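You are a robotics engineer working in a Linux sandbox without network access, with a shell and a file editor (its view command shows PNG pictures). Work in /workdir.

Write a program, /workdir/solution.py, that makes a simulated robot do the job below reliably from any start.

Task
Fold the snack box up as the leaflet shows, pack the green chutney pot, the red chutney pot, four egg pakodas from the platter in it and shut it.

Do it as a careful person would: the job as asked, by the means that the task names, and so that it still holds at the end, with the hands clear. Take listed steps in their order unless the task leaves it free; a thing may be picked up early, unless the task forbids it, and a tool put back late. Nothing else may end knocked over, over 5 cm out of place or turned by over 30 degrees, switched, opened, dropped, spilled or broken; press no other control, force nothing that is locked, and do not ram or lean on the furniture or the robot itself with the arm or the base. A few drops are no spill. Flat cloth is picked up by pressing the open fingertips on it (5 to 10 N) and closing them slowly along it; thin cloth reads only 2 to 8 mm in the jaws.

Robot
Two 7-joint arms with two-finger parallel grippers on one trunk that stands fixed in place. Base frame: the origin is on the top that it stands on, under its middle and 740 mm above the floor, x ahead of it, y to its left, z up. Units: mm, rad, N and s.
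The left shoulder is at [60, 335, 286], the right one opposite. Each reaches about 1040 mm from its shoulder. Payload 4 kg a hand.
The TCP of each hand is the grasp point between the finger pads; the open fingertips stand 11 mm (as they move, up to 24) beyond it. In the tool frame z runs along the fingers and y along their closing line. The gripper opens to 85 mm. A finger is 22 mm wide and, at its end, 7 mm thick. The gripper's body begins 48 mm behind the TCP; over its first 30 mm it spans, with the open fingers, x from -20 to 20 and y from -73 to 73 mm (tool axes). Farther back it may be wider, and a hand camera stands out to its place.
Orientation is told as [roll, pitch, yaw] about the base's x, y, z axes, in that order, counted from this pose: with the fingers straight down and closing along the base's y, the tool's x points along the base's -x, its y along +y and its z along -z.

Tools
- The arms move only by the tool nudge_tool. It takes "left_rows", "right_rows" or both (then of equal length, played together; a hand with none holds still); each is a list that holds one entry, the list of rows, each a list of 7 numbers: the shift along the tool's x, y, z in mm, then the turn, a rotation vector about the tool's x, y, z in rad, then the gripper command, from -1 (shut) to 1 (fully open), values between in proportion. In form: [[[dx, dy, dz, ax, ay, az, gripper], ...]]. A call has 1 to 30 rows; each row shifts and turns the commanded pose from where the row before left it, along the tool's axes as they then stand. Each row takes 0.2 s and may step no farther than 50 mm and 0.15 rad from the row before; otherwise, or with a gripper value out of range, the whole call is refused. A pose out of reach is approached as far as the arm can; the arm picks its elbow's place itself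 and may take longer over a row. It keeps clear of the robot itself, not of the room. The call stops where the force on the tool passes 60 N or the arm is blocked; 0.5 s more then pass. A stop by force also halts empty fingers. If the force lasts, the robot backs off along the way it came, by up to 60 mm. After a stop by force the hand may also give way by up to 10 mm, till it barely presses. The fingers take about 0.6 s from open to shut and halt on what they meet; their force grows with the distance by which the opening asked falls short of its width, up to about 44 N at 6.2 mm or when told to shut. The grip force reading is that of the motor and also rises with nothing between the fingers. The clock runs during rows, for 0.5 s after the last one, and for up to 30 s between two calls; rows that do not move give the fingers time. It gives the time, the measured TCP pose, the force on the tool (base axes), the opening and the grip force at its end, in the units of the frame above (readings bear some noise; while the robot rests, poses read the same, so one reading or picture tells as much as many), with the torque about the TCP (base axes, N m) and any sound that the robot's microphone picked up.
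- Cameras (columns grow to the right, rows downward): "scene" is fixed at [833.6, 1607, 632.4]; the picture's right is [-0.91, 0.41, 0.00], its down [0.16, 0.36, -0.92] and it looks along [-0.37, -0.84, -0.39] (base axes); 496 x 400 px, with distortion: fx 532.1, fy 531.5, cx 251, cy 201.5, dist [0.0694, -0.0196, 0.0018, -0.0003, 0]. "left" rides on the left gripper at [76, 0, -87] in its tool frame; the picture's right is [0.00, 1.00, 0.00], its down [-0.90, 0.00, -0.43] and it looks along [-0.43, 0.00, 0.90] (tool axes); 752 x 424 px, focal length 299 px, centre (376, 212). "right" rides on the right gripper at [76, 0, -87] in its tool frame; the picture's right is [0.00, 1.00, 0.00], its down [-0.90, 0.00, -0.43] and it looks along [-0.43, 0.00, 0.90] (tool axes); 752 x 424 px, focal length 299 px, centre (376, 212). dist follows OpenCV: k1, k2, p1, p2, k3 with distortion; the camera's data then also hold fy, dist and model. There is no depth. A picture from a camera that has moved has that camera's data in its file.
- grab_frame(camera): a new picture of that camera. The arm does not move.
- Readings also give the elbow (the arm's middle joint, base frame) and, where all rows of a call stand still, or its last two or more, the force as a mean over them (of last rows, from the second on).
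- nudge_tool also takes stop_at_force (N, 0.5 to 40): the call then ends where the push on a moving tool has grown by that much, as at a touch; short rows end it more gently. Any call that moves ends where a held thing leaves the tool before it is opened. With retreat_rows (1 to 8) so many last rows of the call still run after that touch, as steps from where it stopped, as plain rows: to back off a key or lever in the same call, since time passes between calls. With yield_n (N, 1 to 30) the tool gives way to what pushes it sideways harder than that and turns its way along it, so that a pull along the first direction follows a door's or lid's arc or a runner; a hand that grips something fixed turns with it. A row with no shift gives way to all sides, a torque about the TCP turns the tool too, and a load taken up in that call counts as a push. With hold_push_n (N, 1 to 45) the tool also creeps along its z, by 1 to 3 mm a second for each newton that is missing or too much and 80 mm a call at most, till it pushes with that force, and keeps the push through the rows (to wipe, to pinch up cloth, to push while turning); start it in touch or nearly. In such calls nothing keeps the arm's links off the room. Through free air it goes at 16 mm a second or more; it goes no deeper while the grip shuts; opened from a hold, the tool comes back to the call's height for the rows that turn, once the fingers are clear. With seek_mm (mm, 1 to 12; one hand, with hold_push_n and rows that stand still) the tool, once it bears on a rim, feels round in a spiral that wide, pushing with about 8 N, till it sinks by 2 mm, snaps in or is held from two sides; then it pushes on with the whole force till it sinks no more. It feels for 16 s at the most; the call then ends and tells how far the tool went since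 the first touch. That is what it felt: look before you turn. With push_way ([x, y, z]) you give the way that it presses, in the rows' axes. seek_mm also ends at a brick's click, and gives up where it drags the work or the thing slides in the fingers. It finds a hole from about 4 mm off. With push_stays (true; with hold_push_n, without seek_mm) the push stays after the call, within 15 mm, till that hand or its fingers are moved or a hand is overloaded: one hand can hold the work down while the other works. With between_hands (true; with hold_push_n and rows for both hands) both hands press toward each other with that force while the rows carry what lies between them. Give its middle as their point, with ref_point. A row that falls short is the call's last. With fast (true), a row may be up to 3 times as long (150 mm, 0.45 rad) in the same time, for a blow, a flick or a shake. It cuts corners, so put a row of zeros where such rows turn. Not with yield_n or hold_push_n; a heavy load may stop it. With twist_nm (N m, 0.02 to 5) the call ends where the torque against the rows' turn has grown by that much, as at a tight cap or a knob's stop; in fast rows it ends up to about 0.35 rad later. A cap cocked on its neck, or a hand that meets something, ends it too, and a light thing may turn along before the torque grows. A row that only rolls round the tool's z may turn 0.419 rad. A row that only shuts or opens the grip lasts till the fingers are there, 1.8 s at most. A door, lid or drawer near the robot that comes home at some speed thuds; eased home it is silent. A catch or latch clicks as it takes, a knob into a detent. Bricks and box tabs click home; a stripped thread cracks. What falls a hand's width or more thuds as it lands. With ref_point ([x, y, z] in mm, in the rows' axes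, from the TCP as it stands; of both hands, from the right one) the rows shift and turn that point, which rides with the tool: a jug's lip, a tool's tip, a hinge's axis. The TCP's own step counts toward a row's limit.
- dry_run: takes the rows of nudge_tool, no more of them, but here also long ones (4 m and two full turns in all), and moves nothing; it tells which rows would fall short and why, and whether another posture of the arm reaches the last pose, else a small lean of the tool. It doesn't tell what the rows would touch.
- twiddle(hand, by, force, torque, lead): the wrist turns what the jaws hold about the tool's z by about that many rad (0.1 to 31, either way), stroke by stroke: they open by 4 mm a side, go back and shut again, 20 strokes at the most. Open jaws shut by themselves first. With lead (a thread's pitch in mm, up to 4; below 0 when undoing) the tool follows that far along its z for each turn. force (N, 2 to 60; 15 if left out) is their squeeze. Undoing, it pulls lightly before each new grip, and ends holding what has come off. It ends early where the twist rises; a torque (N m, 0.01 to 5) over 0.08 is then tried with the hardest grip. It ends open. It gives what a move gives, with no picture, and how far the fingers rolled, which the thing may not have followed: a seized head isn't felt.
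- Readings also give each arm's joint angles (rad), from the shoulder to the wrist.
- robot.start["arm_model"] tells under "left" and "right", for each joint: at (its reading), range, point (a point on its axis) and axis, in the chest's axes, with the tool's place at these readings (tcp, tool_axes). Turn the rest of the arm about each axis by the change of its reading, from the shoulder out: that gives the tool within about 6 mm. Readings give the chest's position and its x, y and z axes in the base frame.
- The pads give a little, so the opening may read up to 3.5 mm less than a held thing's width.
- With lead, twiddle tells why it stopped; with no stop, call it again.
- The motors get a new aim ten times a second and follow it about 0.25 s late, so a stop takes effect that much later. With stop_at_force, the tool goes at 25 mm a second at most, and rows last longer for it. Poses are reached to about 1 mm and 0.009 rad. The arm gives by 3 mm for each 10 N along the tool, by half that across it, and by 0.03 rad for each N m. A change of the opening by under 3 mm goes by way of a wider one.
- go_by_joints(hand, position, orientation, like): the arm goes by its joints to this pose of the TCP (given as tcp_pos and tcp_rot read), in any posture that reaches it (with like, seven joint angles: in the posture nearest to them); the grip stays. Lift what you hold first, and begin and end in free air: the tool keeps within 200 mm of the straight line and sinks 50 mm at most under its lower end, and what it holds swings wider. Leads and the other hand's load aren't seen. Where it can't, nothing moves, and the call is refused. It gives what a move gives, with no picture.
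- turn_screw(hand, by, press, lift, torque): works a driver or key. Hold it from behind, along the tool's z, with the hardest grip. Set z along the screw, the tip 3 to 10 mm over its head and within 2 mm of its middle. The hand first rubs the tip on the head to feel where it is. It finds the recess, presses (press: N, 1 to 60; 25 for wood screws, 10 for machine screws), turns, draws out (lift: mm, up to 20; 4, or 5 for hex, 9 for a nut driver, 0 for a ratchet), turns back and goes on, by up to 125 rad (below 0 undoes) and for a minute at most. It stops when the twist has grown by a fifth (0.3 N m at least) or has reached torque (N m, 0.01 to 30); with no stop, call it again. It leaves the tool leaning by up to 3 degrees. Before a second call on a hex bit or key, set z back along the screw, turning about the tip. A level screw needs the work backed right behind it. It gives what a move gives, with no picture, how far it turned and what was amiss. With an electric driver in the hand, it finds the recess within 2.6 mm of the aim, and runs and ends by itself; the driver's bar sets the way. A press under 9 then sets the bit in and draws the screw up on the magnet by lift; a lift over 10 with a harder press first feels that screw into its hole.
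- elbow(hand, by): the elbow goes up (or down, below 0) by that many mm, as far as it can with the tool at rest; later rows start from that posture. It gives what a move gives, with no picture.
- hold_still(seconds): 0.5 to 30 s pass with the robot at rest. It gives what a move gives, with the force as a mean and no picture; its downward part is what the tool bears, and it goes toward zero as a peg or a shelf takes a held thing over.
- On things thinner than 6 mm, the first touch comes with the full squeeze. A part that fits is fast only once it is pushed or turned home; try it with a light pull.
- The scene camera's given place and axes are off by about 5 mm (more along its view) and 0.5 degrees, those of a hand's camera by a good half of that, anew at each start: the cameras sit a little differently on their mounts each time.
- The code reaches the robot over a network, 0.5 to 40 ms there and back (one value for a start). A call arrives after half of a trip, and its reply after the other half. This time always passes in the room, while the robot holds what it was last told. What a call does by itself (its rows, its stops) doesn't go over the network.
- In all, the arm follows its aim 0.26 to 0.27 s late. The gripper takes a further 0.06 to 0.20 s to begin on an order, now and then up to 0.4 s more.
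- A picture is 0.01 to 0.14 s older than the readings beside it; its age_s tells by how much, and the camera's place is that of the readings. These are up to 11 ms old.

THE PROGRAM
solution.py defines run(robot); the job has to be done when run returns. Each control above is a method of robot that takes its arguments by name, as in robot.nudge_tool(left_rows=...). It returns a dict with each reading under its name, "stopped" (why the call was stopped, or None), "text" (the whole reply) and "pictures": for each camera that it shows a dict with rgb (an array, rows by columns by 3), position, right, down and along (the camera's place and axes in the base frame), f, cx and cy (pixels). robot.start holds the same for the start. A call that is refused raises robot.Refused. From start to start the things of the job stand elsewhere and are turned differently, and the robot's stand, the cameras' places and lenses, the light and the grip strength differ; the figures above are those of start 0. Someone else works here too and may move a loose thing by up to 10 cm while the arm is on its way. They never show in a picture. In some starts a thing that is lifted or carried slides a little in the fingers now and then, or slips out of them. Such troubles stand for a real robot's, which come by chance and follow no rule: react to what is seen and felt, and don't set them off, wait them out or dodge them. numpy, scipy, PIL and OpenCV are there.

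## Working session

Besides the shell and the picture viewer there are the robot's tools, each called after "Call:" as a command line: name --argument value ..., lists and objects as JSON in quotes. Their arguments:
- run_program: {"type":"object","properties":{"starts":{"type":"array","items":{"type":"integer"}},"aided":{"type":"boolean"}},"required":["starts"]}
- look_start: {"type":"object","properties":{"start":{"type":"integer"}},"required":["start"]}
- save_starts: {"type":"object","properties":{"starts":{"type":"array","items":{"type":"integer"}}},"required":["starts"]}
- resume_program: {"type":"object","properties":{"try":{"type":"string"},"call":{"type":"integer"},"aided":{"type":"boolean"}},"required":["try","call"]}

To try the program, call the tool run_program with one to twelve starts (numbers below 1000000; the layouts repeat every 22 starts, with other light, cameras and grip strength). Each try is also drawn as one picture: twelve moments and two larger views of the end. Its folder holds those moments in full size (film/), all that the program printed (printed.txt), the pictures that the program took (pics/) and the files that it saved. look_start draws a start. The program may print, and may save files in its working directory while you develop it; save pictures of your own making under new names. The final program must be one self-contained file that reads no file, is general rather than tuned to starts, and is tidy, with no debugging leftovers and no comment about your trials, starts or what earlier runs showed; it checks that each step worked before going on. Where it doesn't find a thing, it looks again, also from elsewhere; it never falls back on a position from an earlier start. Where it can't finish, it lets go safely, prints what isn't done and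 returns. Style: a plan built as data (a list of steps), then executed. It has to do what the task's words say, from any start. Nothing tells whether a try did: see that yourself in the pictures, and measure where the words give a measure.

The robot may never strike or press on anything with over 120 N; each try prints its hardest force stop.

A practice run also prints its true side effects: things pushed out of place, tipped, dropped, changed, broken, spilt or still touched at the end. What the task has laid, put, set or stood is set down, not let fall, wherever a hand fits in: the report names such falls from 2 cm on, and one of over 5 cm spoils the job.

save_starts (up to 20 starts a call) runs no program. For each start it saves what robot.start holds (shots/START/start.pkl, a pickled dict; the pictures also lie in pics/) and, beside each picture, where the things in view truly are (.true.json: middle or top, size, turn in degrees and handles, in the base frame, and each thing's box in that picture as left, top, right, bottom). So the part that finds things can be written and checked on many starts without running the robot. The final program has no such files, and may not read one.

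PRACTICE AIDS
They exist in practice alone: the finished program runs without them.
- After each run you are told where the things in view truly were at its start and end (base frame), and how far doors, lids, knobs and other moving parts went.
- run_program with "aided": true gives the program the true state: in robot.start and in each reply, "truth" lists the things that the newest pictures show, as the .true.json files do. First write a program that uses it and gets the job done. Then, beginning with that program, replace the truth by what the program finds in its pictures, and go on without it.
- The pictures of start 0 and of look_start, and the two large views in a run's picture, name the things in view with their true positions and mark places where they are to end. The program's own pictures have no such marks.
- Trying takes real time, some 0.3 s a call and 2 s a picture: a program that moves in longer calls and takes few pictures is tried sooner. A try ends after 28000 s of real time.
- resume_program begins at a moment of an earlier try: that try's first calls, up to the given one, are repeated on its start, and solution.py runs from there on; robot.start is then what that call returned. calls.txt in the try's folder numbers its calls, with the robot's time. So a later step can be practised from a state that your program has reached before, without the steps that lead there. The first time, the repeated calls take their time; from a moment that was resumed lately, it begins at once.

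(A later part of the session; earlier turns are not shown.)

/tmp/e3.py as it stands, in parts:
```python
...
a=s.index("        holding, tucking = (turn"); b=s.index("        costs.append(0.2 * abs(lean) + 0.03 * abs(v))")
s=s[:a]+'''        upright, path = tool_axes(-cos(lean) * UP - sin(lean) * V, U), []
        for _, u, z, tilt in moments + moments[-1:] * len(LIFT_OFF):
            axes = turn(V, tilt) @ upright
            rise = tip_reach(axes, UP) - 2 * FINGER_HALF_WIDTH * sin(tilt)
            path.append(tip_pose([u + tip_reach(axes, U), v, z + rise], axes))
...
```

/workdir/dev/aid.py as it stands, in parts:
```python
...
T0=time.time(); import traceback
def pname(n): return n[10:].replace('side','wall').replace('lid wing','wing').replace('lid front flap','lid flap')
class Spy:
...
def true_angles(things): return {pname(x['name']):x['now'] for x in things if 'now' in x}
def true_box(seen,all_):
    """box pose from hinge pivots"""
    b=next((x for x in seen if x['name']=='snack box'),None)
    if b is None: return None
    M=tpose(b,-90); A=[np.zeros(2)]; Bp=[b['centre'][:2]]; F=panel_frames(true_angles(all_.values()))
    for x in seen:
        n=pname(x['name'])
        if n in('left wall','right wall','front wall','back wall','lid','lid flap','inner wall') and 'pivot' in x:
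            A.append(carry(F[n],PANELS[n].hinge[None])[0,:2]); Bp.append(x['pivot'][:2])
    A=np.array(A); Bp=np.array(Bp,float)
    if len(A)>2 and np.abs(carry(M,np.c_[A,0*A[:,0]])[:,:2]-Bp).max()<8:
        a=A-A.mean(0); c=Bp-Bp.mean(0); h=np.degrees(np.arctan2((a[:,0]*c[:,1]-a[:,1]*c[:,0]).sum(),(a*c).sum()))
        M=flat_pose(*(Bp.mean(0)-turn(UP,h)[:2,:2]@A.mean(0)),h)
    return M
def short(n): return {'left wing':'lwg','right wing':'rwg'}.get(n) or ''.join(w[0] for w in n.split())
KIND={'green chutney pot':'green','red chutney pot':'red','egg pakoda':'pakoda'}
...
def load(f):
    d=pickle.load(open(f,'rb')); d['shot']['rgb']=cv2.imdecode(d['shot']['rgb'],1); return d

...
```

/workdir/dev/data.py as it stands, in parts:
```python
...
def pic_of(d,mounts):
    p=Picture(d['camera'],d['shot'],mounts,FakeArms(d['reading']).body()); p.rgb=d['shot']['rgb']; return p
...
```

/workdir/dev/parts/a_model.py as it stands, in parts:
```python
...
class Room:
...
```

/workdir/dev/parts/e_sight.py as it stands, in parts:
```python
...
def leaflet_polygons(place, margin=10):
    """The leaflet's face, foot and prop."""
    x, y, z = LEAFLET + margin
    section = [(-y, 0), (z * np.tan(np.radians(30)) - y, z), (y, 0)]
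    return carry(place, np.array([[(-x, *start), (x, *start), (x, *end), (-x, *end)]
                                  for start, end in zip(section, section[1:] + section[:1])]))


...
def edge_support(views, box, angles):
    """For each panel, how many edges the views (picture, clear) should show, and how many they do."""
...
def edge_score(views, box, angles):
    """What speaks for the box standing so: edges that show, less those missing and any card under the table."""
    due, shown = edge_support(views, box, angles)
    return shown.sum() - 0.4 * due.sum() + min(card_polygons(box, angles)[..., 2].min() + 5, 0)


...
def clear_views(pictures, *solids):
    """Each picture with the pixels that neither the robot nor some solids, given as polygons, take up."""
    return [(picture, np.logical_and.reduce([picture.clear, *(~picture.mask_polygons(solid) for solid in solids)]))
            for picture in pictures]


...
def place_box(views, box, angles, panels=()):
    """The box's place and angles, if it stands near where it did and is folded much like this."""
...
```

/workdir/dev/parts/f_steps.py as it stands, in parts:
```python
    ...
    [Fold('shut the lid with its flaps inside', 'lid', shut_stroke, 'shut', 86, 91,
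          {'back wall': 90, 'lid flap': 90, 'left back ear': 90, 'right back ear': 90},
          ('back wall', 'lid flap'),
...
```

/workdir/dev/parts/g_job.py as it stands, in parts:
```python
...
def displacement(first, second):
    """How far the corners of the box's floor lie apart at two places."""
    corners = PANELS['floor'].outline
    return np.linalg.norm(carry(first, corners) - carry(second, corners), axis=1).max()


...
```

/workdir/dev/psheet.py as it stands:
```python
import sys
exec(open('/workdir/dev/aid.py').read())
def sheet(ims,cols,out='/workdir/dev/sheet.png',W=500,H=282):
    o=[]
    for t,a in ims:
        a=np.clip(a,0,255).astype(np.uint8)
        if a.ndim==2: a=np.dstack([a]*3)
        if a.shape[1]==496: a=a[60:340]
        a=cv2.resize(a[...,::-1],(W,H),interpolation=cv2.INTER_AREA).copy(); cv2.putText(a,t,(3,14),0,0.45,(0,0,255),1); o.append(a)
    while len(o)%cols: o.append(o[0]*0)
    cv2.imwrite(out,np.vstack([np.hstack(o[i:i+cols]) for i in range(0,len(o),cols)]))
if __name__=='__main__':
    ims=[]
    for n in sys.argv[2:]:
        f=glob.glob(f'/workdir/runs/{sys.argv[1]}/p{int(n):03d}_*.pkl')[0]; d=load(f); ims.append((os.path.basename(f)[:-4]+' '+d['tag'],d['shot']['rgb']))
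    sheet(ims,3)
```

View /workdir/runs/081_start23/film.png

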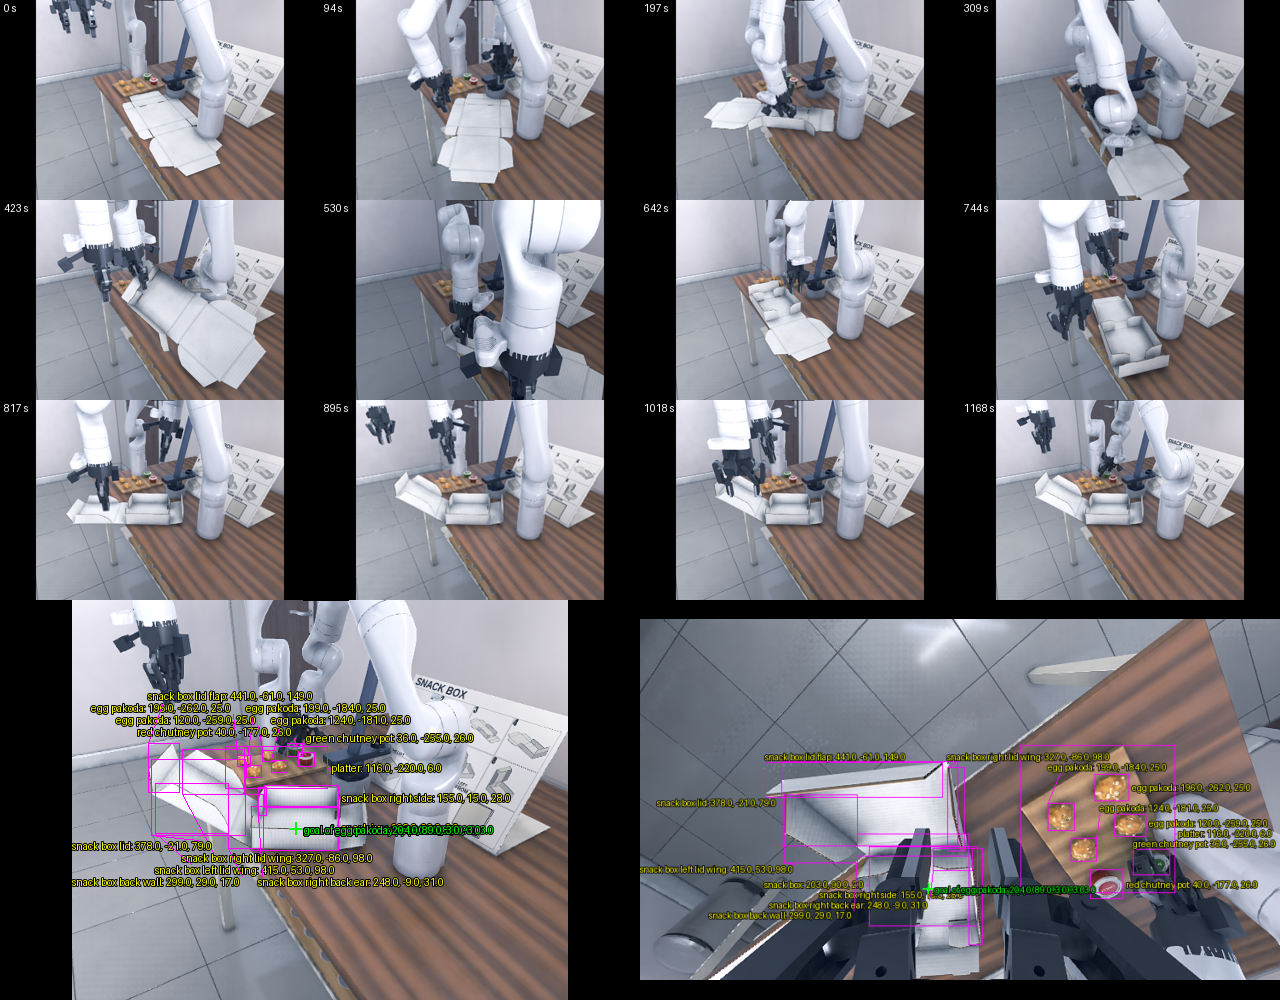

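```bash
cd /workdir; cat > /tmp/h1.py <<'EOF'
exec(open('/workdir/dev/aid.py').read())
for s in (48,42,41,38,49,36):
    o=[];last=0
    for f in sorted(glob.glob(f'runs/081_start{s}/p*.pkl')):
        d=pickle.load(open(f,'rb')); a=true_angles(d['truth'])
        if 'wall top' in a and a['wall top']>60 and abs(a['wall top']-last)>1: last=a['wall top']; o.append(f"{f.split('/')[-1][1:4]}:{last:.0f}")
    print(s,' '.join(o))
EOF
python /tmp/h1.py; grep -n "" dev/parts/e_sight.py | sed -n 425,535p
```

```text
48 253:92 326:90 414:85
42 263:90 350:89 502:79
41 278:81 459:74
38 221:82 596:81
49 221:82 406:78
36 254:78 617:77
425:        top, bottom = (sample(wood_evidence(picture) * clear, picture.project(grid + middle - depth * UP))
426:                       for depth in (0, TABLE_THICKNESS))
427:        votes += TRUST[picture.camera] * np.where(bottom < 0, np.minimum(top, bottom), top)
428:    return grid, votes
429:
430:
431:def find_table(views, middle):
432:    """The rectangle round a point that takes in the most wood and the least of anything else, as half planes."""
433:    grid, votes = wood_votes(views, middle)
434:    best = (-np.inf, None)
435:    for heading in np.arange(0, 90, 1.5):
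436:        ways = np.array([level(heading + 90 * quarter) for quarter in range(4)])
437:        cells, limits = np.maximum(grid @ ways.T // 12, 0).astype(int), np.full(4, 30)
438:        for side in list(range(4)) * 3:
439:            limits[side] = cells.max()
440:            within = (cells <= limits).all(-1)
441:            gains = np.cumsum(np.bincount(cells[within, side], votes[within]))
442:            limits[side] = gains.argmax()
443:        if gains.max() > best[0]:
444:            best = gains.max(), np.column_stack([ways[:, :2], -12 * limits - ways @ middle])
445:    return best[1]
446:
447:
448:def find_room(pictures, box, leaflet, doubt):
449:    """The room round the flat blank, with the leaflet near a given place; None if it is not well seen."""
450:    patterns = room_patterns(clear_views(pictures, card_polygons(box, {})))
451:    leaflet, leaflet_fit = hunt(patterns['leaflet'], flat_place(leaflet), *NEARBY)
452:    platter, platter_fit = hunt(patterns['platter'], *ANYWHERE)
453:    table = find_table(clear_views(pictures, card_polygons(box, {}), leaflet_polygons(leaflet)), box[:3, 3])
454:    wall = [*leaflet[:2, 1], -leaflet[:3, 1] @ leaflet[:3, 3] - BACKROOM]
455:    return Room(leaflet, platter, np.vstack([table, wall]), doubt) if min(leaflet_fit, platter_fit) > 0.3 else None
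456:
457:
458:def survey(pictures):
459:    """The flat blank's place and the room round it, or None."""
460:    grid, votes = wood_votes(clear_views(pictures), 0)
461:    wood = grid[ndimage.binary_opening(votes > 0.1, iterations=4), :2]
462:    if not len(wood):
463:        return None
464:    table = Room(None, None, ConvexHull(wood).equations)
465:
466:    def on_wood(places):
467:        return table.on_table(places[:, None, :3, 3]) > 10
468:
469:    def readable(places):
470:        reader = carry(np.linalg.inv(places), box[None, :3, 3])[:, 0]
471:        return (reader[:, 1] < -LEAFLET[1] - 80) & on_wood(places)
472:
473:    options, solids = [], []
474:    for _ in range(2):      # the leaflet may pass for the blank, so the second best gets a try too
475:        blank = pattern_views(clear_views(pictures, *solids), white_evidence, card_pattern(2000 * UP, {}))
476:        box, fit = hunt(blank, *ANYWHERE, on_wood)
477:        solids = [card_polygons(box, {})]
478:        leaflet, leaflet_fit = hunt(room_patterns(clear_views(pictures, *solids))['leaflet'], *ANYWHERE, readable)
479:        options.append((fit + leaflet_fit, box, leaflet))
480:    fit, box, leaflet = max(options, key=lambda option: option[0])
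481:    room = find_room(pictures, box, leaflet, 30)
482:    return (box, room) if room and fit > 0.8 else None
483:
484:
485:def track_room(picture, room, box, angles):
486:    """The room with the leaflet or the platter at a new place, if one of them has plainly been moved."""
487:    for name, views in room_patterns(clear_views([picture], card_polygons(box, angles))).items():
488:        before = flat_place(getattr(room, name))
489:        place, fit = hunt(views, before, *NEARBY)
490:        if fit > max(hunt(views, before, (8, 8, 2), (4, 4, 1))[1] + 0.15, 0.6):
491:            room = replace(room, **{name: place})
492:    return room
493:
494:
495:def place_box(views, box, angles, panels=()):
496:    """The box's place and angles, if it stands near where it did and is folded much like this."""
497:    rough = box
498:    for _ in range(2):
499:        patterns = [pattern_views([view], white_evidence,
500:                                  card_pattern((np.linalg.inv(rough) @ view[0].place)[:3, 3], angles))[0]
501:                    for view in views]
502:        rough = hunt(patterns, flat_place(rough), *NEARBY)[0]
503:    states = [fit_edges(views, start, angles, (14, 8, 4, 3), panels) for start in (box, rough)]
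504:    return max(states, key=lambda state: edge_score(views, *state))
505:
506:
507:def find_box(pictures, room, box, guesses, panels):
508:    """The box's place and angles, from guesses that may be far off for some panels. None if the hands' cameras do
509:    not see the box well, or if the first of these panels might as well stand otherwise."""
510:    views, states = clear_views(pictures, leaflet_polygons(room.leaflet)), []
511:    for angles in guesses:
512:        place, angles = place_box(views, box, angles, panels[:1])
513:        for name in panels:
514:            angles = sweep_panel(views, place, angles, name)
515:        fixed = LOCKED if angles.get('front wall', 0) > 78 else {}
516:        loose = [name for name, angle in angles.items() if angle and name not in fixed]
517:        states.append(fit_edges(views, place, angles | fixed, (8, 5, 3, 3), loose))
518:    place, angles = max(states, key=lambda state: edge_score(views, *state))
519:    for name in panels[:1]:
520:        rivals = [rival for rival in states + [(place, trial) for trial in swept_angles(angles, name)[::2]]
521:                  if abs(rival[1].get(name, 0) - angles.get(name, 0)) > 20]
522:        if edge_score(views, place, angles) < max(edge_score(views, *rival) for rival in rivals) + 2:
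523:            return None
524:    near = [view for view in views if view[0].camera in HANDS]
525:    return (place, angles) if well_seen(near, place, angles, 25) else None
526:
527:
528:def track_box(pictures, room, box, angles):
529:    """The box's place, which is far from where it was only if the pictures speak plainly for that."""
530:    views = clear_views(pictures, leaflet_polygons(room.leaflet))
531:    near = fit_edges(views, box, angles, (6, 4, 3), leeway=1.0)[0]
532:    far = place_box(views, box, angles)[0]
533:    if edge_score(views, far, angles) > edge_score(views, near, angles) + 7 and well_seen(views, far, angles, 20):
534:        return far
535:    return near if well_seen(views, near, angles, 20) else box
```

```bash
cd /workdir; for s in 28 36 41 35 38 43; do echo $s $(ls runs/081_start$s/p*.pkl | tail -8 | sed 's/.*\/p//; s/.pkl//'); done; grep -n "" dev/parts/e_sight.py | sed -n 200,345p
```

```text
28 618_left 625_right 626_left 627_scene 651_left 652_scene 657_left 658_scene
36 618_scene 624_right 625_left 626_scene 653_left 654_scene 659_left 660_scene
41 588_left 594_right 595_left 596_scene 621_left 622_scene 630_left 631_scene
35 590_left 591_scene 595_left 604_right 605_left 606_scene 633_left 634_scene
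38 556_left 557_scene 561_left 567_right 568_left 569_scene 596_left 597_scene
43 620_left 621_scene 625_left 628_left 629_right 630_scene 658_left 659_scene
200:    places = np.stack(np.meshgrid(*axes), -1).reshape(-1, 3)
201:    if allowed:
202:        places = np.vstack([middle, places[allowed(flat_pose(*places.T))]])
203:    for kept in (60, 15, 4, 1):
204:        steps /= 2
205:        places = places[np.argsort(-pattern_scores(views, places))[:kept]]
206:        places = np.unique((places[:, None] + steps * list(product((-1, 0, 1), repeat=3))).reshape(-1, 3), axis=0)
207:    scores = pattern_scores(views, places)
208:    return flat_pose(*places[scores.argmax()]), scores.max()
209:
210:
211:# ---------------------------------------------------------------- fitting the card's edges
212:
213:RIM_STEP = 9
214:TRUST = {'left': 1.0, 'right': 1.0, 'scene': 0.35}
215:
216:
217:@dataclass(frozen=True)
218:class Rim:
219:    """Points along the panels' outlines, on the flat blank."""
220:    panel: np.ndarray       # index in PANELS
221:    point: np.ndarray
222:    along: np.ndarray
223:    out: np.ndarray
224:    cut: np.ndarray         # whether the card ends here, rather than being creased
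225:
226:
227:def make_rim():
228:    rows = []
229:    for index, (name, panel) in enumerate(PANELS.items()):
230:        for start, end in zip(panel.outline, np.roll(panel.outline, -1, 0)):
231:            along, count = unit(end - start), int(np.linalg.norm(end - start) / RIM_STEP)
232:            out = np.cross(along, UP) * np.sign(np.cross(along, UP) @ (start - panel.outline.mean(0)))
233:            hinged = {title for title, each in PANELS.items() if name in (title, each.parent)
234:                      and abs((np.array([start, end]) - each.hinge) @ each.out).max() < 0.1}
235:            if panel.parent and hinged <= {name}:
236:                rows += [(index, start + (end - start) * (k + 0.5) / count, along, out, not hinged)
237:                         for k in range(count)]
238:    return Rim(*map(np.array, zip(*rows)))
239:
240:
241:RIM = make_rim()
242:
243:
244:@dataclass(frozen=True)
245:class Edges:
246:    """Where a picture should show a step from white card down to something darker."""
247:    panel: np.ndarray
248:    point: np.ndarray       # on the flat blank
249:    pixel: np.ndarray
250:    normal: np.ndarray      # in the picture, toward the dark
251:    zoom: np.ndarray        # pixels to the mm
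252:
253:    def stride(self):
254:        """The step across the edges that shifts are counted in: a pixel, or more from close by."""
255:        return self.normal * np.maximum(self.zoom / 1.25, 1)[:, None]
256:
257:
258:def expected_edges(picture, clear, box, angles):
259:    """The card is white up to the rim of each face, and its cut edges are dark."""
260:    frames = card_frames(np.linalg.inv(picture.place) @ box, angles)
261:    axes = frames[RIM.panel, :3, :3]
262:    points, along, out = (np.einsum('nij,nj->ni', axes, vectors) for vectors in (RIM.point, RIM.along, RIM.out))
263:    points += frames[RIM.panel, :3, 3]
264:    facing = -np.sign((axes[..., 2] * points).sum(1))
265:    cut_shows = RIM.cut & ((out * unit(points)).sum(1) < -0.3)
266:    across = np.cross(along, points)
267:    across *= np.sign((across * out).sum(1))[:, None]
268:    normals, pixels = unit(across[:, :2] + 1e-9), picture.pixels(points)
269:    kept = np.flatnonzero(sample(clear, pixels[None])[0] > 0.99)
270:    hits = depths(picture.rays(np.vstack([pixels[kept] + side * 3.5 * normals[kept] for side in (-1, 1)])),
271:                  carry(frames, CORNERS)).reshape(len(PANELS), 2, -1) - points[kept, 2]
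272:    inner, outer = np.isfinite(hits).any(0)
273:    hits[RIM.panel[kept], :, np.arange(len(kept))] = np.inf
274:    open_view = hits.min((0, 1)) > -7
275:    near = kept[open_view & inner & (cut_shows[kept] | ~outer)]
276:    far = kept[open_view & outer & np.where(RIM.cut[kept], cut_shows[kept] & (hits[:, 1].min(0) > 10), ~inner)]
277:    which, side = np.r_[near, far], np.r_[np.ones(len(near)), -np.ones(len(far))][:, None]
278:    offsets = side * CARD / 2 * np.where(RIM.cut[:, None], facing[:, None] * axes[..., 2], unit(across))[which]
279:    return Edges(RIM.panel[which], RIM.point[which] + np.einsum('nji,nj->ni', axes[which], offsets),
280:                 picture.pixels(points[which] + offsets), side * normals[which], picture.lens[0, 0] / points[which, 2])
281:
282:
283:def find_steps(picture, edges, reach):
284:    """For each expected edge, how far along its normal the nearest good step lies, and how clear it is (0 to 1)."""
285:    offsets = np.arange(-reach - 2, reach + 3)
286:    tones = sample(picture.tone, edges.pixel[:, None] + offsets[:, None] * edges.stride()[:, None])
287:    falls = tones[:, :-2] - tones[:, 2:]
288:    before, fall, after = falls[:, :-2], falls[:, 1:-1], falls[:, 2:]
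289:    clarity = np.clip(np.minimum(fall / 0.3, (tones[:, :-4] + 1.15) / 0.3), 0, 1) * (fall >= np.maximum(before, after))
290:    shifts = offsets[2:-2] + 0.5 * (after - before) / np.maximum(2 * fall - before - after, 1e-3)
291:    best = (clarity * (1 - 0.4 * abs(offsets[2:-2]) / reach)).argmax(1)[:, None]
292:    return np.take_along_axis(shifts, best, 1)[:, 0], np.take_along_axis(clarity, best, 1)[:, 0]
293:
294:
295:def edge_support(views, box, angles):
296:    """For each panel, how many edges the views (picture, clear) should show, and how many they do."""
297:    due, shown = np.zeros((2, len(PANELS)))
298:    for picture, clear in views:
299:        edges = expected_edges(picture, clear, box, angles)
300:        shifts, clarity = find_steps(picture, edges, 3)
301:        steps = edges.pixel + shifts[:, None] * edges.stride()
302:        apart, spacing = steps - steps[:, None], RIM_STEP * edges.zoom
303:        overlap = ((abs((apart * edges.normal).sum(-1)) < 2.5) & (edges.normal @ edges.normal.T > 0.9)
304:                   ) * np.maximum(1 - np.linalg.norm(apart, axis=-1) / spacing, 0)
305:        weights = TRUST[picture.camera] / overlap.sum(1)
306:        due += np.bincount(edges.panel, weights, len(PANELS))
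307:        shown += np.bincount(edges.panel, weights * clarity / (1 + (shifts / 2.5) ** 4), len(PANELS))
308:    return due, shown
309:
310:
311:def edge_score(views, box, angles):
312:    """What speaks for the box standing so: edges that show, less those missing and any card under the table."""
313:    due, shown = edge_support(views, box, angles)
314:    return shown.sum() - 0.4 * due.sum() + min(card_polygons(box, angles)[..., 2].min() + 5, 0)
315:
316:
317:def fit_edges(views, box, angles, reaches, panels=(), camera=None, leeway=10.0):
318:    """Draws the model onto the edges that the views show within ever shorter reaches. The box's place, the angles
319:    of some panels and the mount of a camera give way; the mount is changed in place."""
320:    mounts = views[0][0].mounts
321:    mount = mounts.get(camera)
322:    scales = np.r_[leeway, leeway, leeway / 3, [5.0] * len(panels), ([4.0] * 3 + [0.4] * 3) * (camera is not None)]
323:
324:    def state(change):
325:        change = change * scales
326:        if camera:
327:            mounts[camera] = mount @ pose(change[-6:-3], Rotation.from_rotvec(change[-3:], degrees=True).as_matrix())
328:        return (box @ flat_pose(*change[:3]),
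329:                angles | {name: angles.get(name, 0) + more for name, more in zip(panels, change[3:])})
330:
331:    def misses(change, matches):
332:        frames, found = card_frames(*state(change)), []
333:        for picture, edges, shifts, _ in matches:
334:            moved = picture.project(carry(frames[edges.panel], edges.point[:, None])[:, 0]) - edges.pixel
335:            found.append((moved * edges.normal).sum(1) / np.linalg.norm(edges.stride(), axis=1) - shifts)
336:        return np.concatenate(found)
337:
338:    change, nudges = np.zeros(len(scales)), 0.02 * np.eye(len(scales))
339:    for reach in reaches:
340:        found = [(picture, expected_edges(picture, clear, *state(change))) for picture, clear in views]
341:        matches = [(picture, edges, *find_steps(picture, edges, reach)) for picture, edges in found]
342:        trust = np.concatenate([0.3 * TRUST[picture.camera] * clarity ** 2 for picture, *_, clarity in matches])
343:        miss = misses(change, matches)
344:        slopes = np.column_stack([misses(change + nudge, matches) - miss for nudge in nudges]) / 0.02
345:        step = np.zeros(len(scales))
```

```bash
cd /workdir; cat /tmp/g5.py | head -30; grep -n "" dev/parts/e_sight.py | sed -n '55,95p;346,400p;536,560p'; cat > /tmp/h2.py <<'EOF'
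import sys
sys.argv=['x']; exec(open('/workdir/dev/psheet.py').read().split("if __name__")[0])
ims=[]
for s,n in ((28,651),(28,657),(36,653),(36,659),(41,621),(41,630),(35,633),(38,596),(43,658)):
    d=load(glob.glob(f'runs/081_start{s}/p{n}_*')[0]); ims.append((f'{s} {n}',d['shot']['rgb']))
sheet(ims,3,W=440,H=248)
EOF
python /tmp/h2.py
```

```text
exec(open('/workdir/dev/data.py').read())
from collections import defaultdict
S=defaultdict(list); ims=[]
for run in sorted(os.listdir('runs')):
  if run[:3] not in ('076',): continue
  for f in sorted(glob.glob(f'runs/{run}/p*_[lr]*.pkl')):
    d=pickle.load(open(f,'rb'))
    if d['tag']!='pack': continue
    d=load(f); p=pic_of(d,d['mounts']); room=Room(*d['room']); T=true_food(d['truth']); tcp=np.array(d['reading'][d['camera']+'_tcp_pos'])
    T=true_food(d['all'].values())+T if not T else T
    if not T: continue
    k,w=min(T,key=lambda t:np.linalg.norm((t[1]-tcp)[:2]))
    if np.linalg.norm((w-tcp)[:2])>50: continue
    inbox=(abs(carry(np.linalg.inv(d['box']),w[None])[0,:2])<85).all()
    got=[v for kk,v in find_food(p,room,d['box'],w,50,False) if kk==k]
    e=np.linalg.norm((got[0]-w)[:2]) if got else 99
    key=('box' if inbox else 'low' if tcp[2]<85 else 'high',k=='pakoda'); S[key].append(e)
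    if e>6: print(run[9:],os.path.basename(f)[:4],key,round(e),end='; ')
print()
for k,v in S.items(): print(k,len(v),np.percentile(v,[50,80,95,100]))
55:    sides = np.cross(polygons, np.roll(polygons, -1, 1))
56:    normals = sides.sum(1)
57:    reach = (normals * polygons[:, 0]).sum(-1)
58:    inside = (sides * np.sign(reach)[:, None, None] @ rays.T >= 0).all(1)
59:    return np.where(inside, reach[:, None] / (normals @ rays.T + 1e-9), np.inf)
60:
61:
62:class Picture:
63:    """A picture without distortion or colour cast, and where it was taken from.
64:
65:    light, red and yellow are the logarithms of brightness, red over green and green over blue, all 0 on lit card.
66:    tone is high on card, even in the shade, and low on wood and on the card's cut edges."""
67:
68:    def __init__(self, camera, shot, mounts, body):
69:        self.camera, self.mounts = camera, mounts
70:        self.given = pose(shot['position'], tool_axes(np.array(shot['along']), np.array(shot['right'])))
71:        self.lens = np.array([[shot['f'], 0, shot['cx']], [0, shot.get('fy', shot['f']), shot['cy']], [0, 0, 1.0]])
72:        rgb = np.asarray(shot['rgb'], np.float32)
73:        self.size = rgb.shape[1::-1]
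74:        if shot.get('dist') is not None:
75:            maps = cv2.initUndistortRectifyMap(self.lens, np.array(shot['dist'], float), None, self.lens, self.size,
76:                                               cv2.CV_32FC1)
77:            rgb = cv2.remap(rgb, *maps, cv2.INTER_LINEAR, borderMode=cv2.BORDER_REPLICATE)
78:        logs = np.log(cv2.GaussianBlur(rgb, (0, 0), 0.7) + 8)
79:        colours = logs @ np.float32([[1 / 3, 1, 0], [1 / 3, -1, 1], [1 / 3, 0, -1]])
80:        some = colours[::COARSE, ::COARSE].reshape(-1, 3)
81:        whiteness = some[:, 0] - some[:, 1:].sum(1) - 9 * np.maximum(np.hypot(*some[:, 1:].T) - 0.12, 0)
82:        white = np.median(some[whiteness >= np.percentile(whiteness, 91)], 0)
83:        self.light, self.red, self.yellow = np.moveaxis(colours - white, -1, 0)
84:        self.tone = self.light - 4 * np.maximum(self.red, -0.05)
85:        mast = (self.light < -0.7) & (self.light + 5 * (self.red + self.yellow) < -2) & (self.red < 0.03)
86:        mast = ndimage.binary_dilation(ndimage.binary_opening(mast, iterations=3), iterations=4)
87:        self.clear = ~self.mask_spheres(*body) & ~mast
88:
89:    @property
90:    def place(self):
91:        return self.given @ self.mounts[self.camera]
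92:
93:    def project(self, points):
94:        """Pixels of points in the base frame."""
95:        return self.pixels(carry(np.linalg.inv(self.place), points))
346:        for tolerance in np.geomspace(reach / 2, 0.8, 6):
347:            weighted = slopes.T * trust / (1 + ((miss + slopes @ step) / tolerance) ** 2)
348:            step = -np.linalg.solve(weighted @ slopes + np.eye(len(scales)), weighted @ miss + change)
349:        change = change + step
350:    return state(change)
351:
352:
353:def swept_angles(angles, name):
354:    low = -54 if name.endswith(('ear', 'lid', 'flap')) else 0
355:    return [angles | {name: angle} for angle in np.arange(low, 120, 1.5)]
356:
357:
358:def sweep_panel(views, box, angles, name):
359:    """The angles with one panel turned to where the edges fit best; it stays as it is if they tell nothing."""
360:    return max([angles, *swept_angles(angles, name)], key=lambda trial: edge_score(views, box, trial)
361:               - min(abs(trial.get(name, 0) - angles.get(name, 0)) / 4, 4))
362:
363:
364:def well_seen(views, box, angles, least):
365:    due, shown = edge_support(views, box, angles)
366:    return shown.sum() > max(0.62 * due.sum(), least)
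367:
368:
369:# ---------------------------------------------------------------- finding the things of the job
370:
371:ANYWHERE = (0, 0, 0), (900, 900, 180), (24, 24, 8)
372:AROUND = (320, 320, 180), (20, 20, 8)
373:NEARBY = (130, 130, 24), (16, 16, 6)
374:TABLE_THICKNESS = 30.0
375:
376:
377:def white_evidence(picture):
378:    return ramp(picture.tone, -0.85, -0.25)
379:
380:
381:def wood_evidence(picture):
382:    return np.minimum(ramp(picture.red, 0.04, 0.12), ramp(picture.light, -0.1, -0.3))
383:
384:
385:def platter_evidence(picture):
386:    return np.minimum(ramp(picture.light + 3 * picture.yellow, -0.3, 0.1), ramp(picture.red, 0.04, 0.12))
387:
388:
389:def label_evidence(picture):
390:    red, yellow = picture.red, picture.yellow
391:    return {'green': np.minimum(ramp(red, -0.05, -0.15), ramp(yellow, -0.1, -0.02)),
392:            'red': ramp(red - 1.5 * yellow, 0.1, 0.25)}
393:
394:
395:def batter_evidence(picture, pixels):
396:    """For several depths of brown, as the light differs from spot to spot: where rough batter shows at pixels."""
397:    red, yellow = sample(picture.red, pixels), sample(picture.yellow, pixels)
398:    grain = sample(abs(picture.light - cv2.GaussianBlur(picture.light, (0, 0), 2.5)), pixels)
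399:    fried = np.min([ramp(cv2.GaussianBlur(grain, (0, 0), 2), 0.01, 0.03), ramp(red - yellow, 0.2, 0.1),
400:                    ramp(red, 0, 0.08)], 0)
536:
537:
538:def search_box(pictures, room, box, guesses):
539:    """The place of a box that may be far from where it was, and turned any way."""
540:    views, states = clear_views(pictures, leaflet_polygons(room.leaflet)), []
541:    for angles in guesses:
542:        pattern = card_pattern(2000 * UP, angles)
543:        rough = hunt(pattern_views(views, white_evidence, pattern), flat_place(box), *AROUND)[0]
544:        states += [place_box(views, start, angles) for start in (box, rough, rough @ flat_pose(0, 0, 180))]
545:    place, angles = max(states, key=lambda state: edge_score(views, *state))
546:    return place if well_seen(views, place, angles, 20) else box
547:
548:
549:def calibrate(pictures, room, box, leeway):
550:    """Fits a camera's mount, and the blank's place with some leeway, to its pictures; gives that place, or None if
551:    they do not all agree with it."""
552:    views = clear_views(pictures, leaflet_polygons(room.leaflet))
553:    pictures[0].mounts[pictures[0].camera] = np.eye(4)
554:    place = fit_edges(views, box, {}, (14, 8, 4, 3, 3), camera=pictures[0].camera, leeway=leeway)[0]
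555:    return place if all(well_seen([view], place, {}, 5) for view in views) else None
556:
557:
558:def find_food(picture, room, box, middle, span, plainly):
559:    """The kinds and the feet of the pieces of food that show within a span around a point, the nearest first. A
560:    pakoda that is partly hidden or lies close to others does not show plainly."""
```

View /workdir/dev/sheet.png

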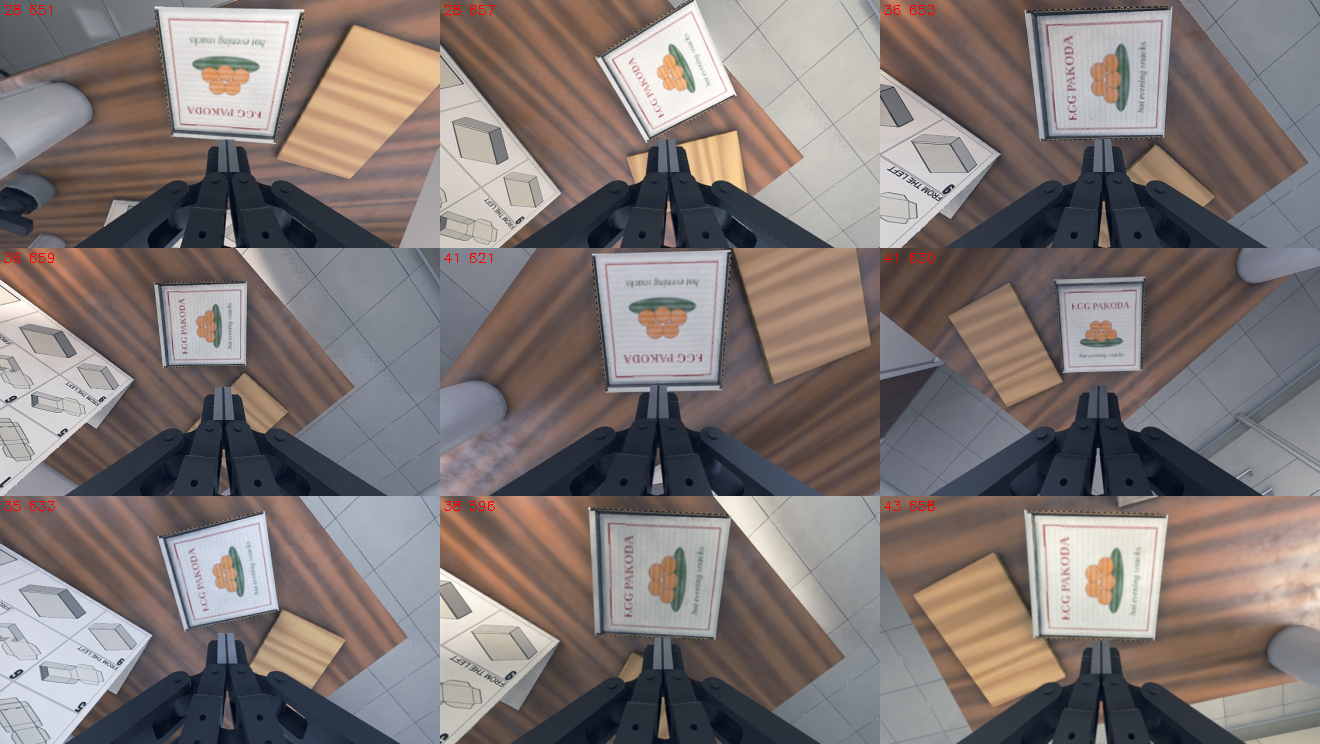

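```bash
cd /workdir; cat dev/data.py | head -30; cat > /tmp/h3.py <<'EOF'
exec(open('/workdir/dev/data.py').read())
SH={'back wall':90,'lid':91,'lid flap':90,'left back ear':90,'right back ear':90,'left wall':90,'right wall':90,'left wing':90,'right wing':90}
for run in sorted(os.listdir('runs')):
  if run[:3] not in ('076','081','077','078','079','080'): continue
  fs=sorted(glob.glob(f'runs/{run}/p*.pkl'))
  for f,g in zip(fs,fs[1:]):
    d=pickle.load(open(f,'rb'))
    if 'inspect' not in d['tag'] or d['camera']=='scene' or len(d['packed'])<6 or 'scene' not in g: continue
    d=load(f); e=load(g); a=true_angles({**e['all'],**d['all']}.values()); a.update(true_angles(d['truth']+e['truth']))
    if a.get('lid',0)<10: continue
    room=Room(*d['room']); views=clear_views([pic_of(d,d['mounts']),pic_of(e,d['mounts'])],leaflet_polygons(room.leaflet))
    o=[]
    for lid in (91,85,78,68,55,40):
        an=d['angles']|SH|{'lid':lid}; pl,_=place_box(views,d['box'],an); due,sh=edge_support(views[:1],pl,an)
        o.append(f'{edge_score(views,pl,an):.0f}({sh.sum()/due.sum():.2f},{displacement(pl,d["box"]):.0f})')
    print(run,f[-13:-4],f"lid{a.get('lid'):.0f} bw{a.get('back wall'):.0f}",*o,flush=True)
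EOF
OMP_NUM_THREADS=1 timeout 500 python /tmp/h3.py
```

```text
exec(open('/workdir/dev/psheet.py').read().split("if __name__")[0])
class FakeArms(Arms):
    def __init__(s,reading):
        s.reading=reading; s.opening={h:reading[h+'_opening'] for h in HANDS}; s.pressing={}
def starts(): return sorted(int(d) for d in os.listdir('/workdir/shots'))
def start_data(n):
    s=pickle.load(open(f'/workdir/shots/{n}/start.pkl','rb')); return s
def true_world(n):
    T=layouts()[n%22]
    if n%22==13: T['snack box leaflet']={'centre':[437,116,0],'yaw':-123}
    return tpose(T['snack box'],-90),Room(tpose(T['snack box leaflet']),tpose(T['platter']),true_table(n))
def run_pics(run,pat='*'):
    for f in sorted(glob.glob(f'/workdir/runs/{run}/p[0-9]*_{pat}.pkl')):
        d=load(f); d['n']=int(os.path.basename(f)[1:4].strip('_')); d['file']=f; d['tangles']=true_angles(d['all'].values()); d['tbox']=true_box(d['truth'],d['all']); yield d
def mounts0(): return {c:np.eye(4) for c in('scene',*HANDS)}
def pic_of(d,mounts):
    p=Picture(d['camera'],d['shot'],mounts,FakeArms(d['reading']).body()); p.rgb=d['shot']['rgb']; return p
def draw(p,clear,box,angles,scale=1):
    im=np.dstack([np.clip((p.tone+1.8)*130,0,255)]*3); im[~clear]*=[.6,.6,1]; im=cv2.resize(im.astype(np.uint8),None,fx=scale,fy=scale,interpolation=cv2.INTER_LINEAR)
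    e=expected_edges(p,clear,box,angles); sh,cl=find_steps(p,e,3)
    for px,n,s,c in zip(e.pixel,e.normal,sh,cl):
        a=(px+.5)*scale-.5; cv2.line(im,tuple(np.rint(a*16).astype(int)),tuple(np.rint((a+5*n)*16).astype(int)),(0,220,0) if c>.5 and abs(s)<1.5 else (255,200,0) if c>.5 else (255,0,0),1,cv2.LINE_AA,4)
    return im
076_start10 p611_left lid51 bw33 -15(0.24,51) -6(0.29,51) -6(0.29,51) -1(0.40,46) -9(0.29,56) -9(0.27,100)
076_start10 p645_left lid94 bw88 34(0.68,9) 30(0.69,9) 17(0.56,10) 16(0.56,10) 2(0.34,10) 18(0.61,11)
076_start12 p547_left lid94 bw88 44(0.73,4) 38(0.70,3) 16(0.52,5) 15(0.54,6) -1(0.32,6) 11(0.55,4)
076_start15 p560_left lid51 bw30 -11(0.28,10) 1(0.40,14) -4(0.34,16) -6(0.31,15) -11(0.26,18) -12(0.25,121)
076_start15 p592_left lid51 bw30 13(0.51,18) 16(0.56,18) 11(0.52,17) 1(0.39,15) -7(0.29,15) -7(0.28,15)
076_start15 p627_left lid56 bw52 31(0.74,25) 32(0.77,25) 24(0.73,25) 12(0.55,25) 3(0.41,24) -1(0.36,76)
076_start15 p632_left lid56 bw52 13(0.55,3) 13(0.57,6) 7(0.50,4) 0(0.40,8) -4(0.34,11) -7(0.33,22)
076_start15 p641_left lid54 bw43 23(0.63,6) 28(0.75,6) 15(0.58,6) 2(0.41,5) -7(0.30,2) -6(0.30,6)
076_start15 645_right lid54 bw43 19(0.61,11) 21(0.62,14) 16(0.57,7) 9(0.48,11) 5(0.43,11) 3(0.41,11)
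076_start15 661_right lid53 bw43 15(0.56,2) 20(0.62,3) 8(0.49,2) 0(0.40,12) -3(0.36,9) 1(0.41,11)
076_start15 p693_left lid94 bw88 33(0.72,9) 31(0.75,9) 17(0.60,14) 16(0.58,9) 5(0.41,9) 16(0.66,9)
076_start19 p546_left lid51 bw30 6(0.46,17) 14(0.55,15) -4(0.34,25) -11(0.27,7) -8(0.28,40) -7(0.28,43)
076_start19 p579_left lid51 bw30 -7(0.32,8) -2(0.37,8) -8(0.32,8) -8(0.33,9) -3(0.35,55) -7(0.29,55)
076_start19 p610_left lid59 bw82 -6(0.27,10) -4(0.31,11) -5(0.31,11) -0(0.36,12) 6(0.46,12) 4(0.39,9)
076_start19 p615_left lid59 bw82 -1(0.36,2) 3(0.40,2) 8(0.43,2) 3(0.38,4) 13(0.56,3) 4(0.39,37)
076_start21 p560_left lid52 bw32 1(0.40,20) 7(0.49,18) -6(0.31,27) -14(0.28,35) -23(0.16,10) -17(0.23,94)
076_start21 p595_left lid52 bw32 12(0.52,28) 16(0.55,28) 4(0.46,27) -8(0.30,28) -9(0.23,33) -17(0.20,79)
076_start21 p630_left lid59 bw32 -8(0.35,64) -7(0.35,61) 0(0.38,9) -2(0.39,9) 14(0.44,24) -1(0.39,9)
076_start21 p635_left lid59 bw32 -0(0.32,2) 2(0.33,2) 4(0.35,2) 5(0.34,3) 13(0.42,5) 6(0.37,2)
076_start25 p546_left lid51 bw33 -12(0.28,16) -10(0.30,14) -3(0.33,50) -7(0.26,63) 12(0.52,49) 1(0.41,50)
076_start25 550_right lid51 bw51 35(0.71,28) 30(0.67,28) 19(0.57,28) 19(0.58,27) 16(0.53,27) 18(0.55,27)
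076_start25 p581_left lid54 bw51 14(0.51,34) 15(0.56,33) 9(0.48,32) 2(0.42,30) -1(0.38,37) -22(0.14,123)
076_start25 p621_left lid49 bw51 -15(0.30,154) -11(0.32,157) -2(0.39,137) -7(0.30,136) -5(0.30,129) -6(0.26,132)
076_start25 625_right lid49 bw52 12(0.57,126) 12(0.57,127) 5(0.48,126) -7(0.36,127) -15(0.26,129) -7(0.35,126)
076_start25 p634_left lid49 bw52 3(0.50,130) 3(0.48,130) -13(0.18,131) -16(0.13,137) -8(0.30,175) -6(0.33,140)
076_start25 639_right lid49 bw52 12(0.62,126) 14(0.64,127) 4(0.48,126) 3(0.48,126) -0(0.45,126) 1(0.47,127)
076_start25 p642_left lid49 bw52 -5(0.39,208) -3(0.39,209) -3(0.40,207) -3(0.39,210) -5(0.37,207) -10(0.27,175)
076_start25 647_right lid49 bw52 24(0.66,2) 22(0.70,2) 12(0.54,6) -2(0.36,2) -14(0.20,58) -16(0.17,9)
076_start25 658_right lid48 bw52 22(0.64,1) 22(0.64,2) 10(0.51,2) 3(0.44,2) -8(0.31,2) -1(0.32,35)
076_start25 693_right lid94 bw88 28(0.66,8) 22(0.61,8) 18(0.56,10) 18(0.59,12) 13(0.51,9) 19(0.61,9)
076_start27 p541_left lid50 bw34 6(0.45,13) 11(0.52,12) -4(0.33,22) -6(0.33,9) -9(0.25,33) -14(0.17,8)
076_start27 p573_left lid50 bw51 12(0.50,21) 17(0.55,21) 10(0.48,20) -7(0.31,23) -11(0.28,30) -13(0.22,26)
076_start27 p607_left lid56 bw74 -1(0.40,32) 3(0.44,32) 7(0.51,32) 10(0.52,31) 18(0.66,31) 21(0.68,29)
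076_start27 p612_left lid56 bw74 27(0.61,2) 28(0.67,6) 16(0.56,4) -0(0.39,5) -6(0.30,11) -5(0.32,37)
076_start27 631_right lid56 bw74 23(0.61,3) 25(0.62,3) 9(0.49,3) 0(0.42,14) -1(0.38,13) 1(0.42,3)
076_start27 p664_left lid60 bw82 -9(0.26,41) -11(0.26,40) -5(0.31,40) -5(0.34,40) 5(0.52,42) -5(0.30,39)
076_start27 668_right lid60 bw82 16(0.55,55) 6(0.43,57) 12(0.53,54) 11(0.52,59) 25(0.69,55) 14(0.56,54)
076_start27 p677_left lid60 bw82 -0(0.37,2) 2(0.38,2) 6(0.44,2) 5(0.42,23) 17(0.60,3) -1(0.29,8)
076_start27 p683_left lid60 bw82 -1(0.37,4) 1(0.37,4) 7(0.44,4) 5(0.42,6) 19(0.63,4) -5(0.27,7)
076_start27 p717_left lid61 bw83 -10(0.23,45) -10(0.25,53) -5(0.33,33) -2(0.33,32) 10(0.49,32) -2(0.30,31)
076_start27 721_right lid61 bw83 8(0.46,4) 6(0.43,4) 7(0.47,7) 14(0.54,4) 17(0.56,5) 4(0.40,4)
076_start27 p726_left lid61 bw83 -1(0.36,9) 5(0.41,9) 2(0.41,9) 1(0.33,2) 10(0.45,3) 8(0.42,1)
076_start27 p755_left lid62 bw83 -15(0.21,55) -13(0.25,54) -12(0.26,50) -3(0.33,27) 5(0.41,26) -3(0.30,28)
076_start30 p527_left lid52 bw33 -4(0.34,19) 4(0.38,22) -4(0.34,32) -11(0.23,17) -16(0.21,7) -9(0.36,57)
076_start30 p558_left lid52 bw33 15(0.53,23) 20(0.57,23) 11(0.48,22) -1(0.43,18) -11(0.27,31) -12(0.24,26)
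076_start30 p590_left lid60 bw82 -28(0.15,43) -24(0.13,56) -15(0.22,65) 3(0.37,45) 13(0.51,36) -3(0.24,10)
076_start30 p595_left lid60 bw82 -2(0.31,5) 3(0.34,4) 3(0.35,5) 6(0.35,6) 13(0.43,7) 9(0.39,5)
076_start30 p627_left lid60 bw82 -12(0.32,13) -6(0.36,13) -7(0.35,11) -4(0.40,13) 13(0.52,41) 4(0.49,13)
076_start30 p632_left lid60 bw82 -0(0.32,4) 4(0.35,4) 4(0.36,5) 4(0.33,4) 14(0.44,5) -1(0.29,3)
076_start6 p539_left lid51 bw34 -3(0.32,41) 0(0.35,41) -0(0.35,41) 1(0.37,41) -2(0.34,41) -9(0.34,47)
076_start6 p572_left lid51 bw34 17(0.49,17) 18(0.54,18) 14(0.47,17) -1(0.32,19) -15(0.25,44) -23(0.02,9)
076_start6 p603_left lid54 bw34 26(0.58,16) 27(0.62,21) 19(0.53,23) 4(0.42,25) -1(0.31,21) -5(0.30,15)
076_start6 p608_left lid54 bw34 20(0.53,2) 22(0.59,2) 17(0.51,2) 6(0.38,4) 1(0.38,11) -6(0.28,5)
076_start6 627_right lid54 bw34 18(0.62,1) 22(0.68,1) 6(0.50,13) 0(0.33,2) -5(0.25,9) -1(0.41,80)
076_start6 663_right lid60 bw82 -20(0.23,9) 17(0.48,42) 12(0.42,41) -0(0.36,43) 12(0.43,42) 22(0.56,41)
076_start6 p669_left lid60 bw82 -4(0.35,66) 2(0.39,65) 3(0.40,55) 6(0.42,52) 13(0.43,38) 11(0.43,37)
076_start6 p679_left lid60 bw82 -2(0.38,2) 3(0.40,2) 7(0.45,1) 6(0.42,2) 15(0.56,4) 4(0.32,9)
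076_start6 p685_left lid60 bw82 -0(0.39,4) 5(0.42,4) 6(0.45,4) 7(0.43,5) 18(0.62,5) 4(0.34,6)
077_start30 p534_left lid94 bw89 28(0.66,8) 28(0.68,8) 15(0.52,13) 11(0.51,7) 8(0.49,7) 5(0.43,6)
081_start28 p651_left lid92 bw31 38(0.73,2) 23(0.64,2) 1(0.36,2) -2(0.32,2) -3(0.28,2) -0(0.30,3)
081_start28 p657_left lid92 bw31 31(0.66,5) 20(0.58,5) 16(0.55,6) 6(0.44,5) 8(0.45,5) 6(0.40,5)
081_start35 p633_left lid93 bw28 41(0.72,4) 39(0.75,4) 29(0.64,2) 15(0.50,2) 16(0.52,3) 14(0.47,3)
081_start36 p617_left lid43 bw33 6(0.44,6) 16(0.52,4) 5(0.41,14) 9(0.46,25) -17(0.13,20) -16(0.12,19)
081_start36 p653_left lid94 bw88 34(0.75,6) 31(0.72,5) 19(0.56,6) 18(0.59,5) 5(0.39,5) 19(0.68,5)
081_start36 p659_left lid94 bw88 39(0.75,1) 42(0.82,1) 23(0.60,8) 17(0.55,11) 6(0.41,2) 0(0.32,7)
081_start38 p596_left lid94 bw88 36(0.75,5) 32(0.72,4) 18(0.58,4) 15(0.54,3) 1(0.34,3) 15(0.63,3)
081_start41 p621_left lid92 bw34 35(0.66,1) 33(0.71,2) 17(0.53,1) 4(0.37,2) -2(0.31,2) -0(0.34,2)
081_start41 p630_left lid92 bw90 46(0.74,1) 47(0.79,3) 39(0.72,0) 27(0.59,1) 24(0.56,1) 16(0.50,1)
081_start42 p696_left lid48 bw34 0(0.38,71) 6(0.44,71) -11(0.25,11) -9(0.25,11) -7(0.30,19) -9(0.29,63)
081_start42 p705_left lid48 bw34 -16(0.25,50) -13(0.23,43) -10(0.29,51) -7(0.33,62) -18(0.22,60) -10(0.23,69)
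081_start42 p719_left lid48 bw34 24(0.59,2) 21(0.55,1) 8(0.42,2) 11(0.46,3) 5(0.39,2) 6(0.40,2)
081_start42 p755_left lid94 bw88 35(0.69,6) 25(0.62,7) 9(0.42,8) 2(0.36,8) -2(0.31,14) -1(0.30,7)
081_start43 p658_left lid92 bw89 27(0.67,8) 22(0.64,4) 15(0.57,4) 6(0.49,3) -2(0.38,4) 4(0.48,11)
081_start48 625_right lid91 bw90 35(0.72,8) 28(0.71,7) 16(0.58,8) 3(0.43,9) -1(0.35,8) 6(0.48,10)
081_start49 p566_left lid92 bw90 38(0.71,3) 31(0.68,3) 18(0.56,2) 1(0.33,3) 2(0.34,2) 4(0.40,2)
081_start52 p564_left lid92 bw34 37(0.69,5) 34(0.76,2) 23(0.62,7) 11(0.52,2) -2(0.35,4) 11(0.53,3)
```

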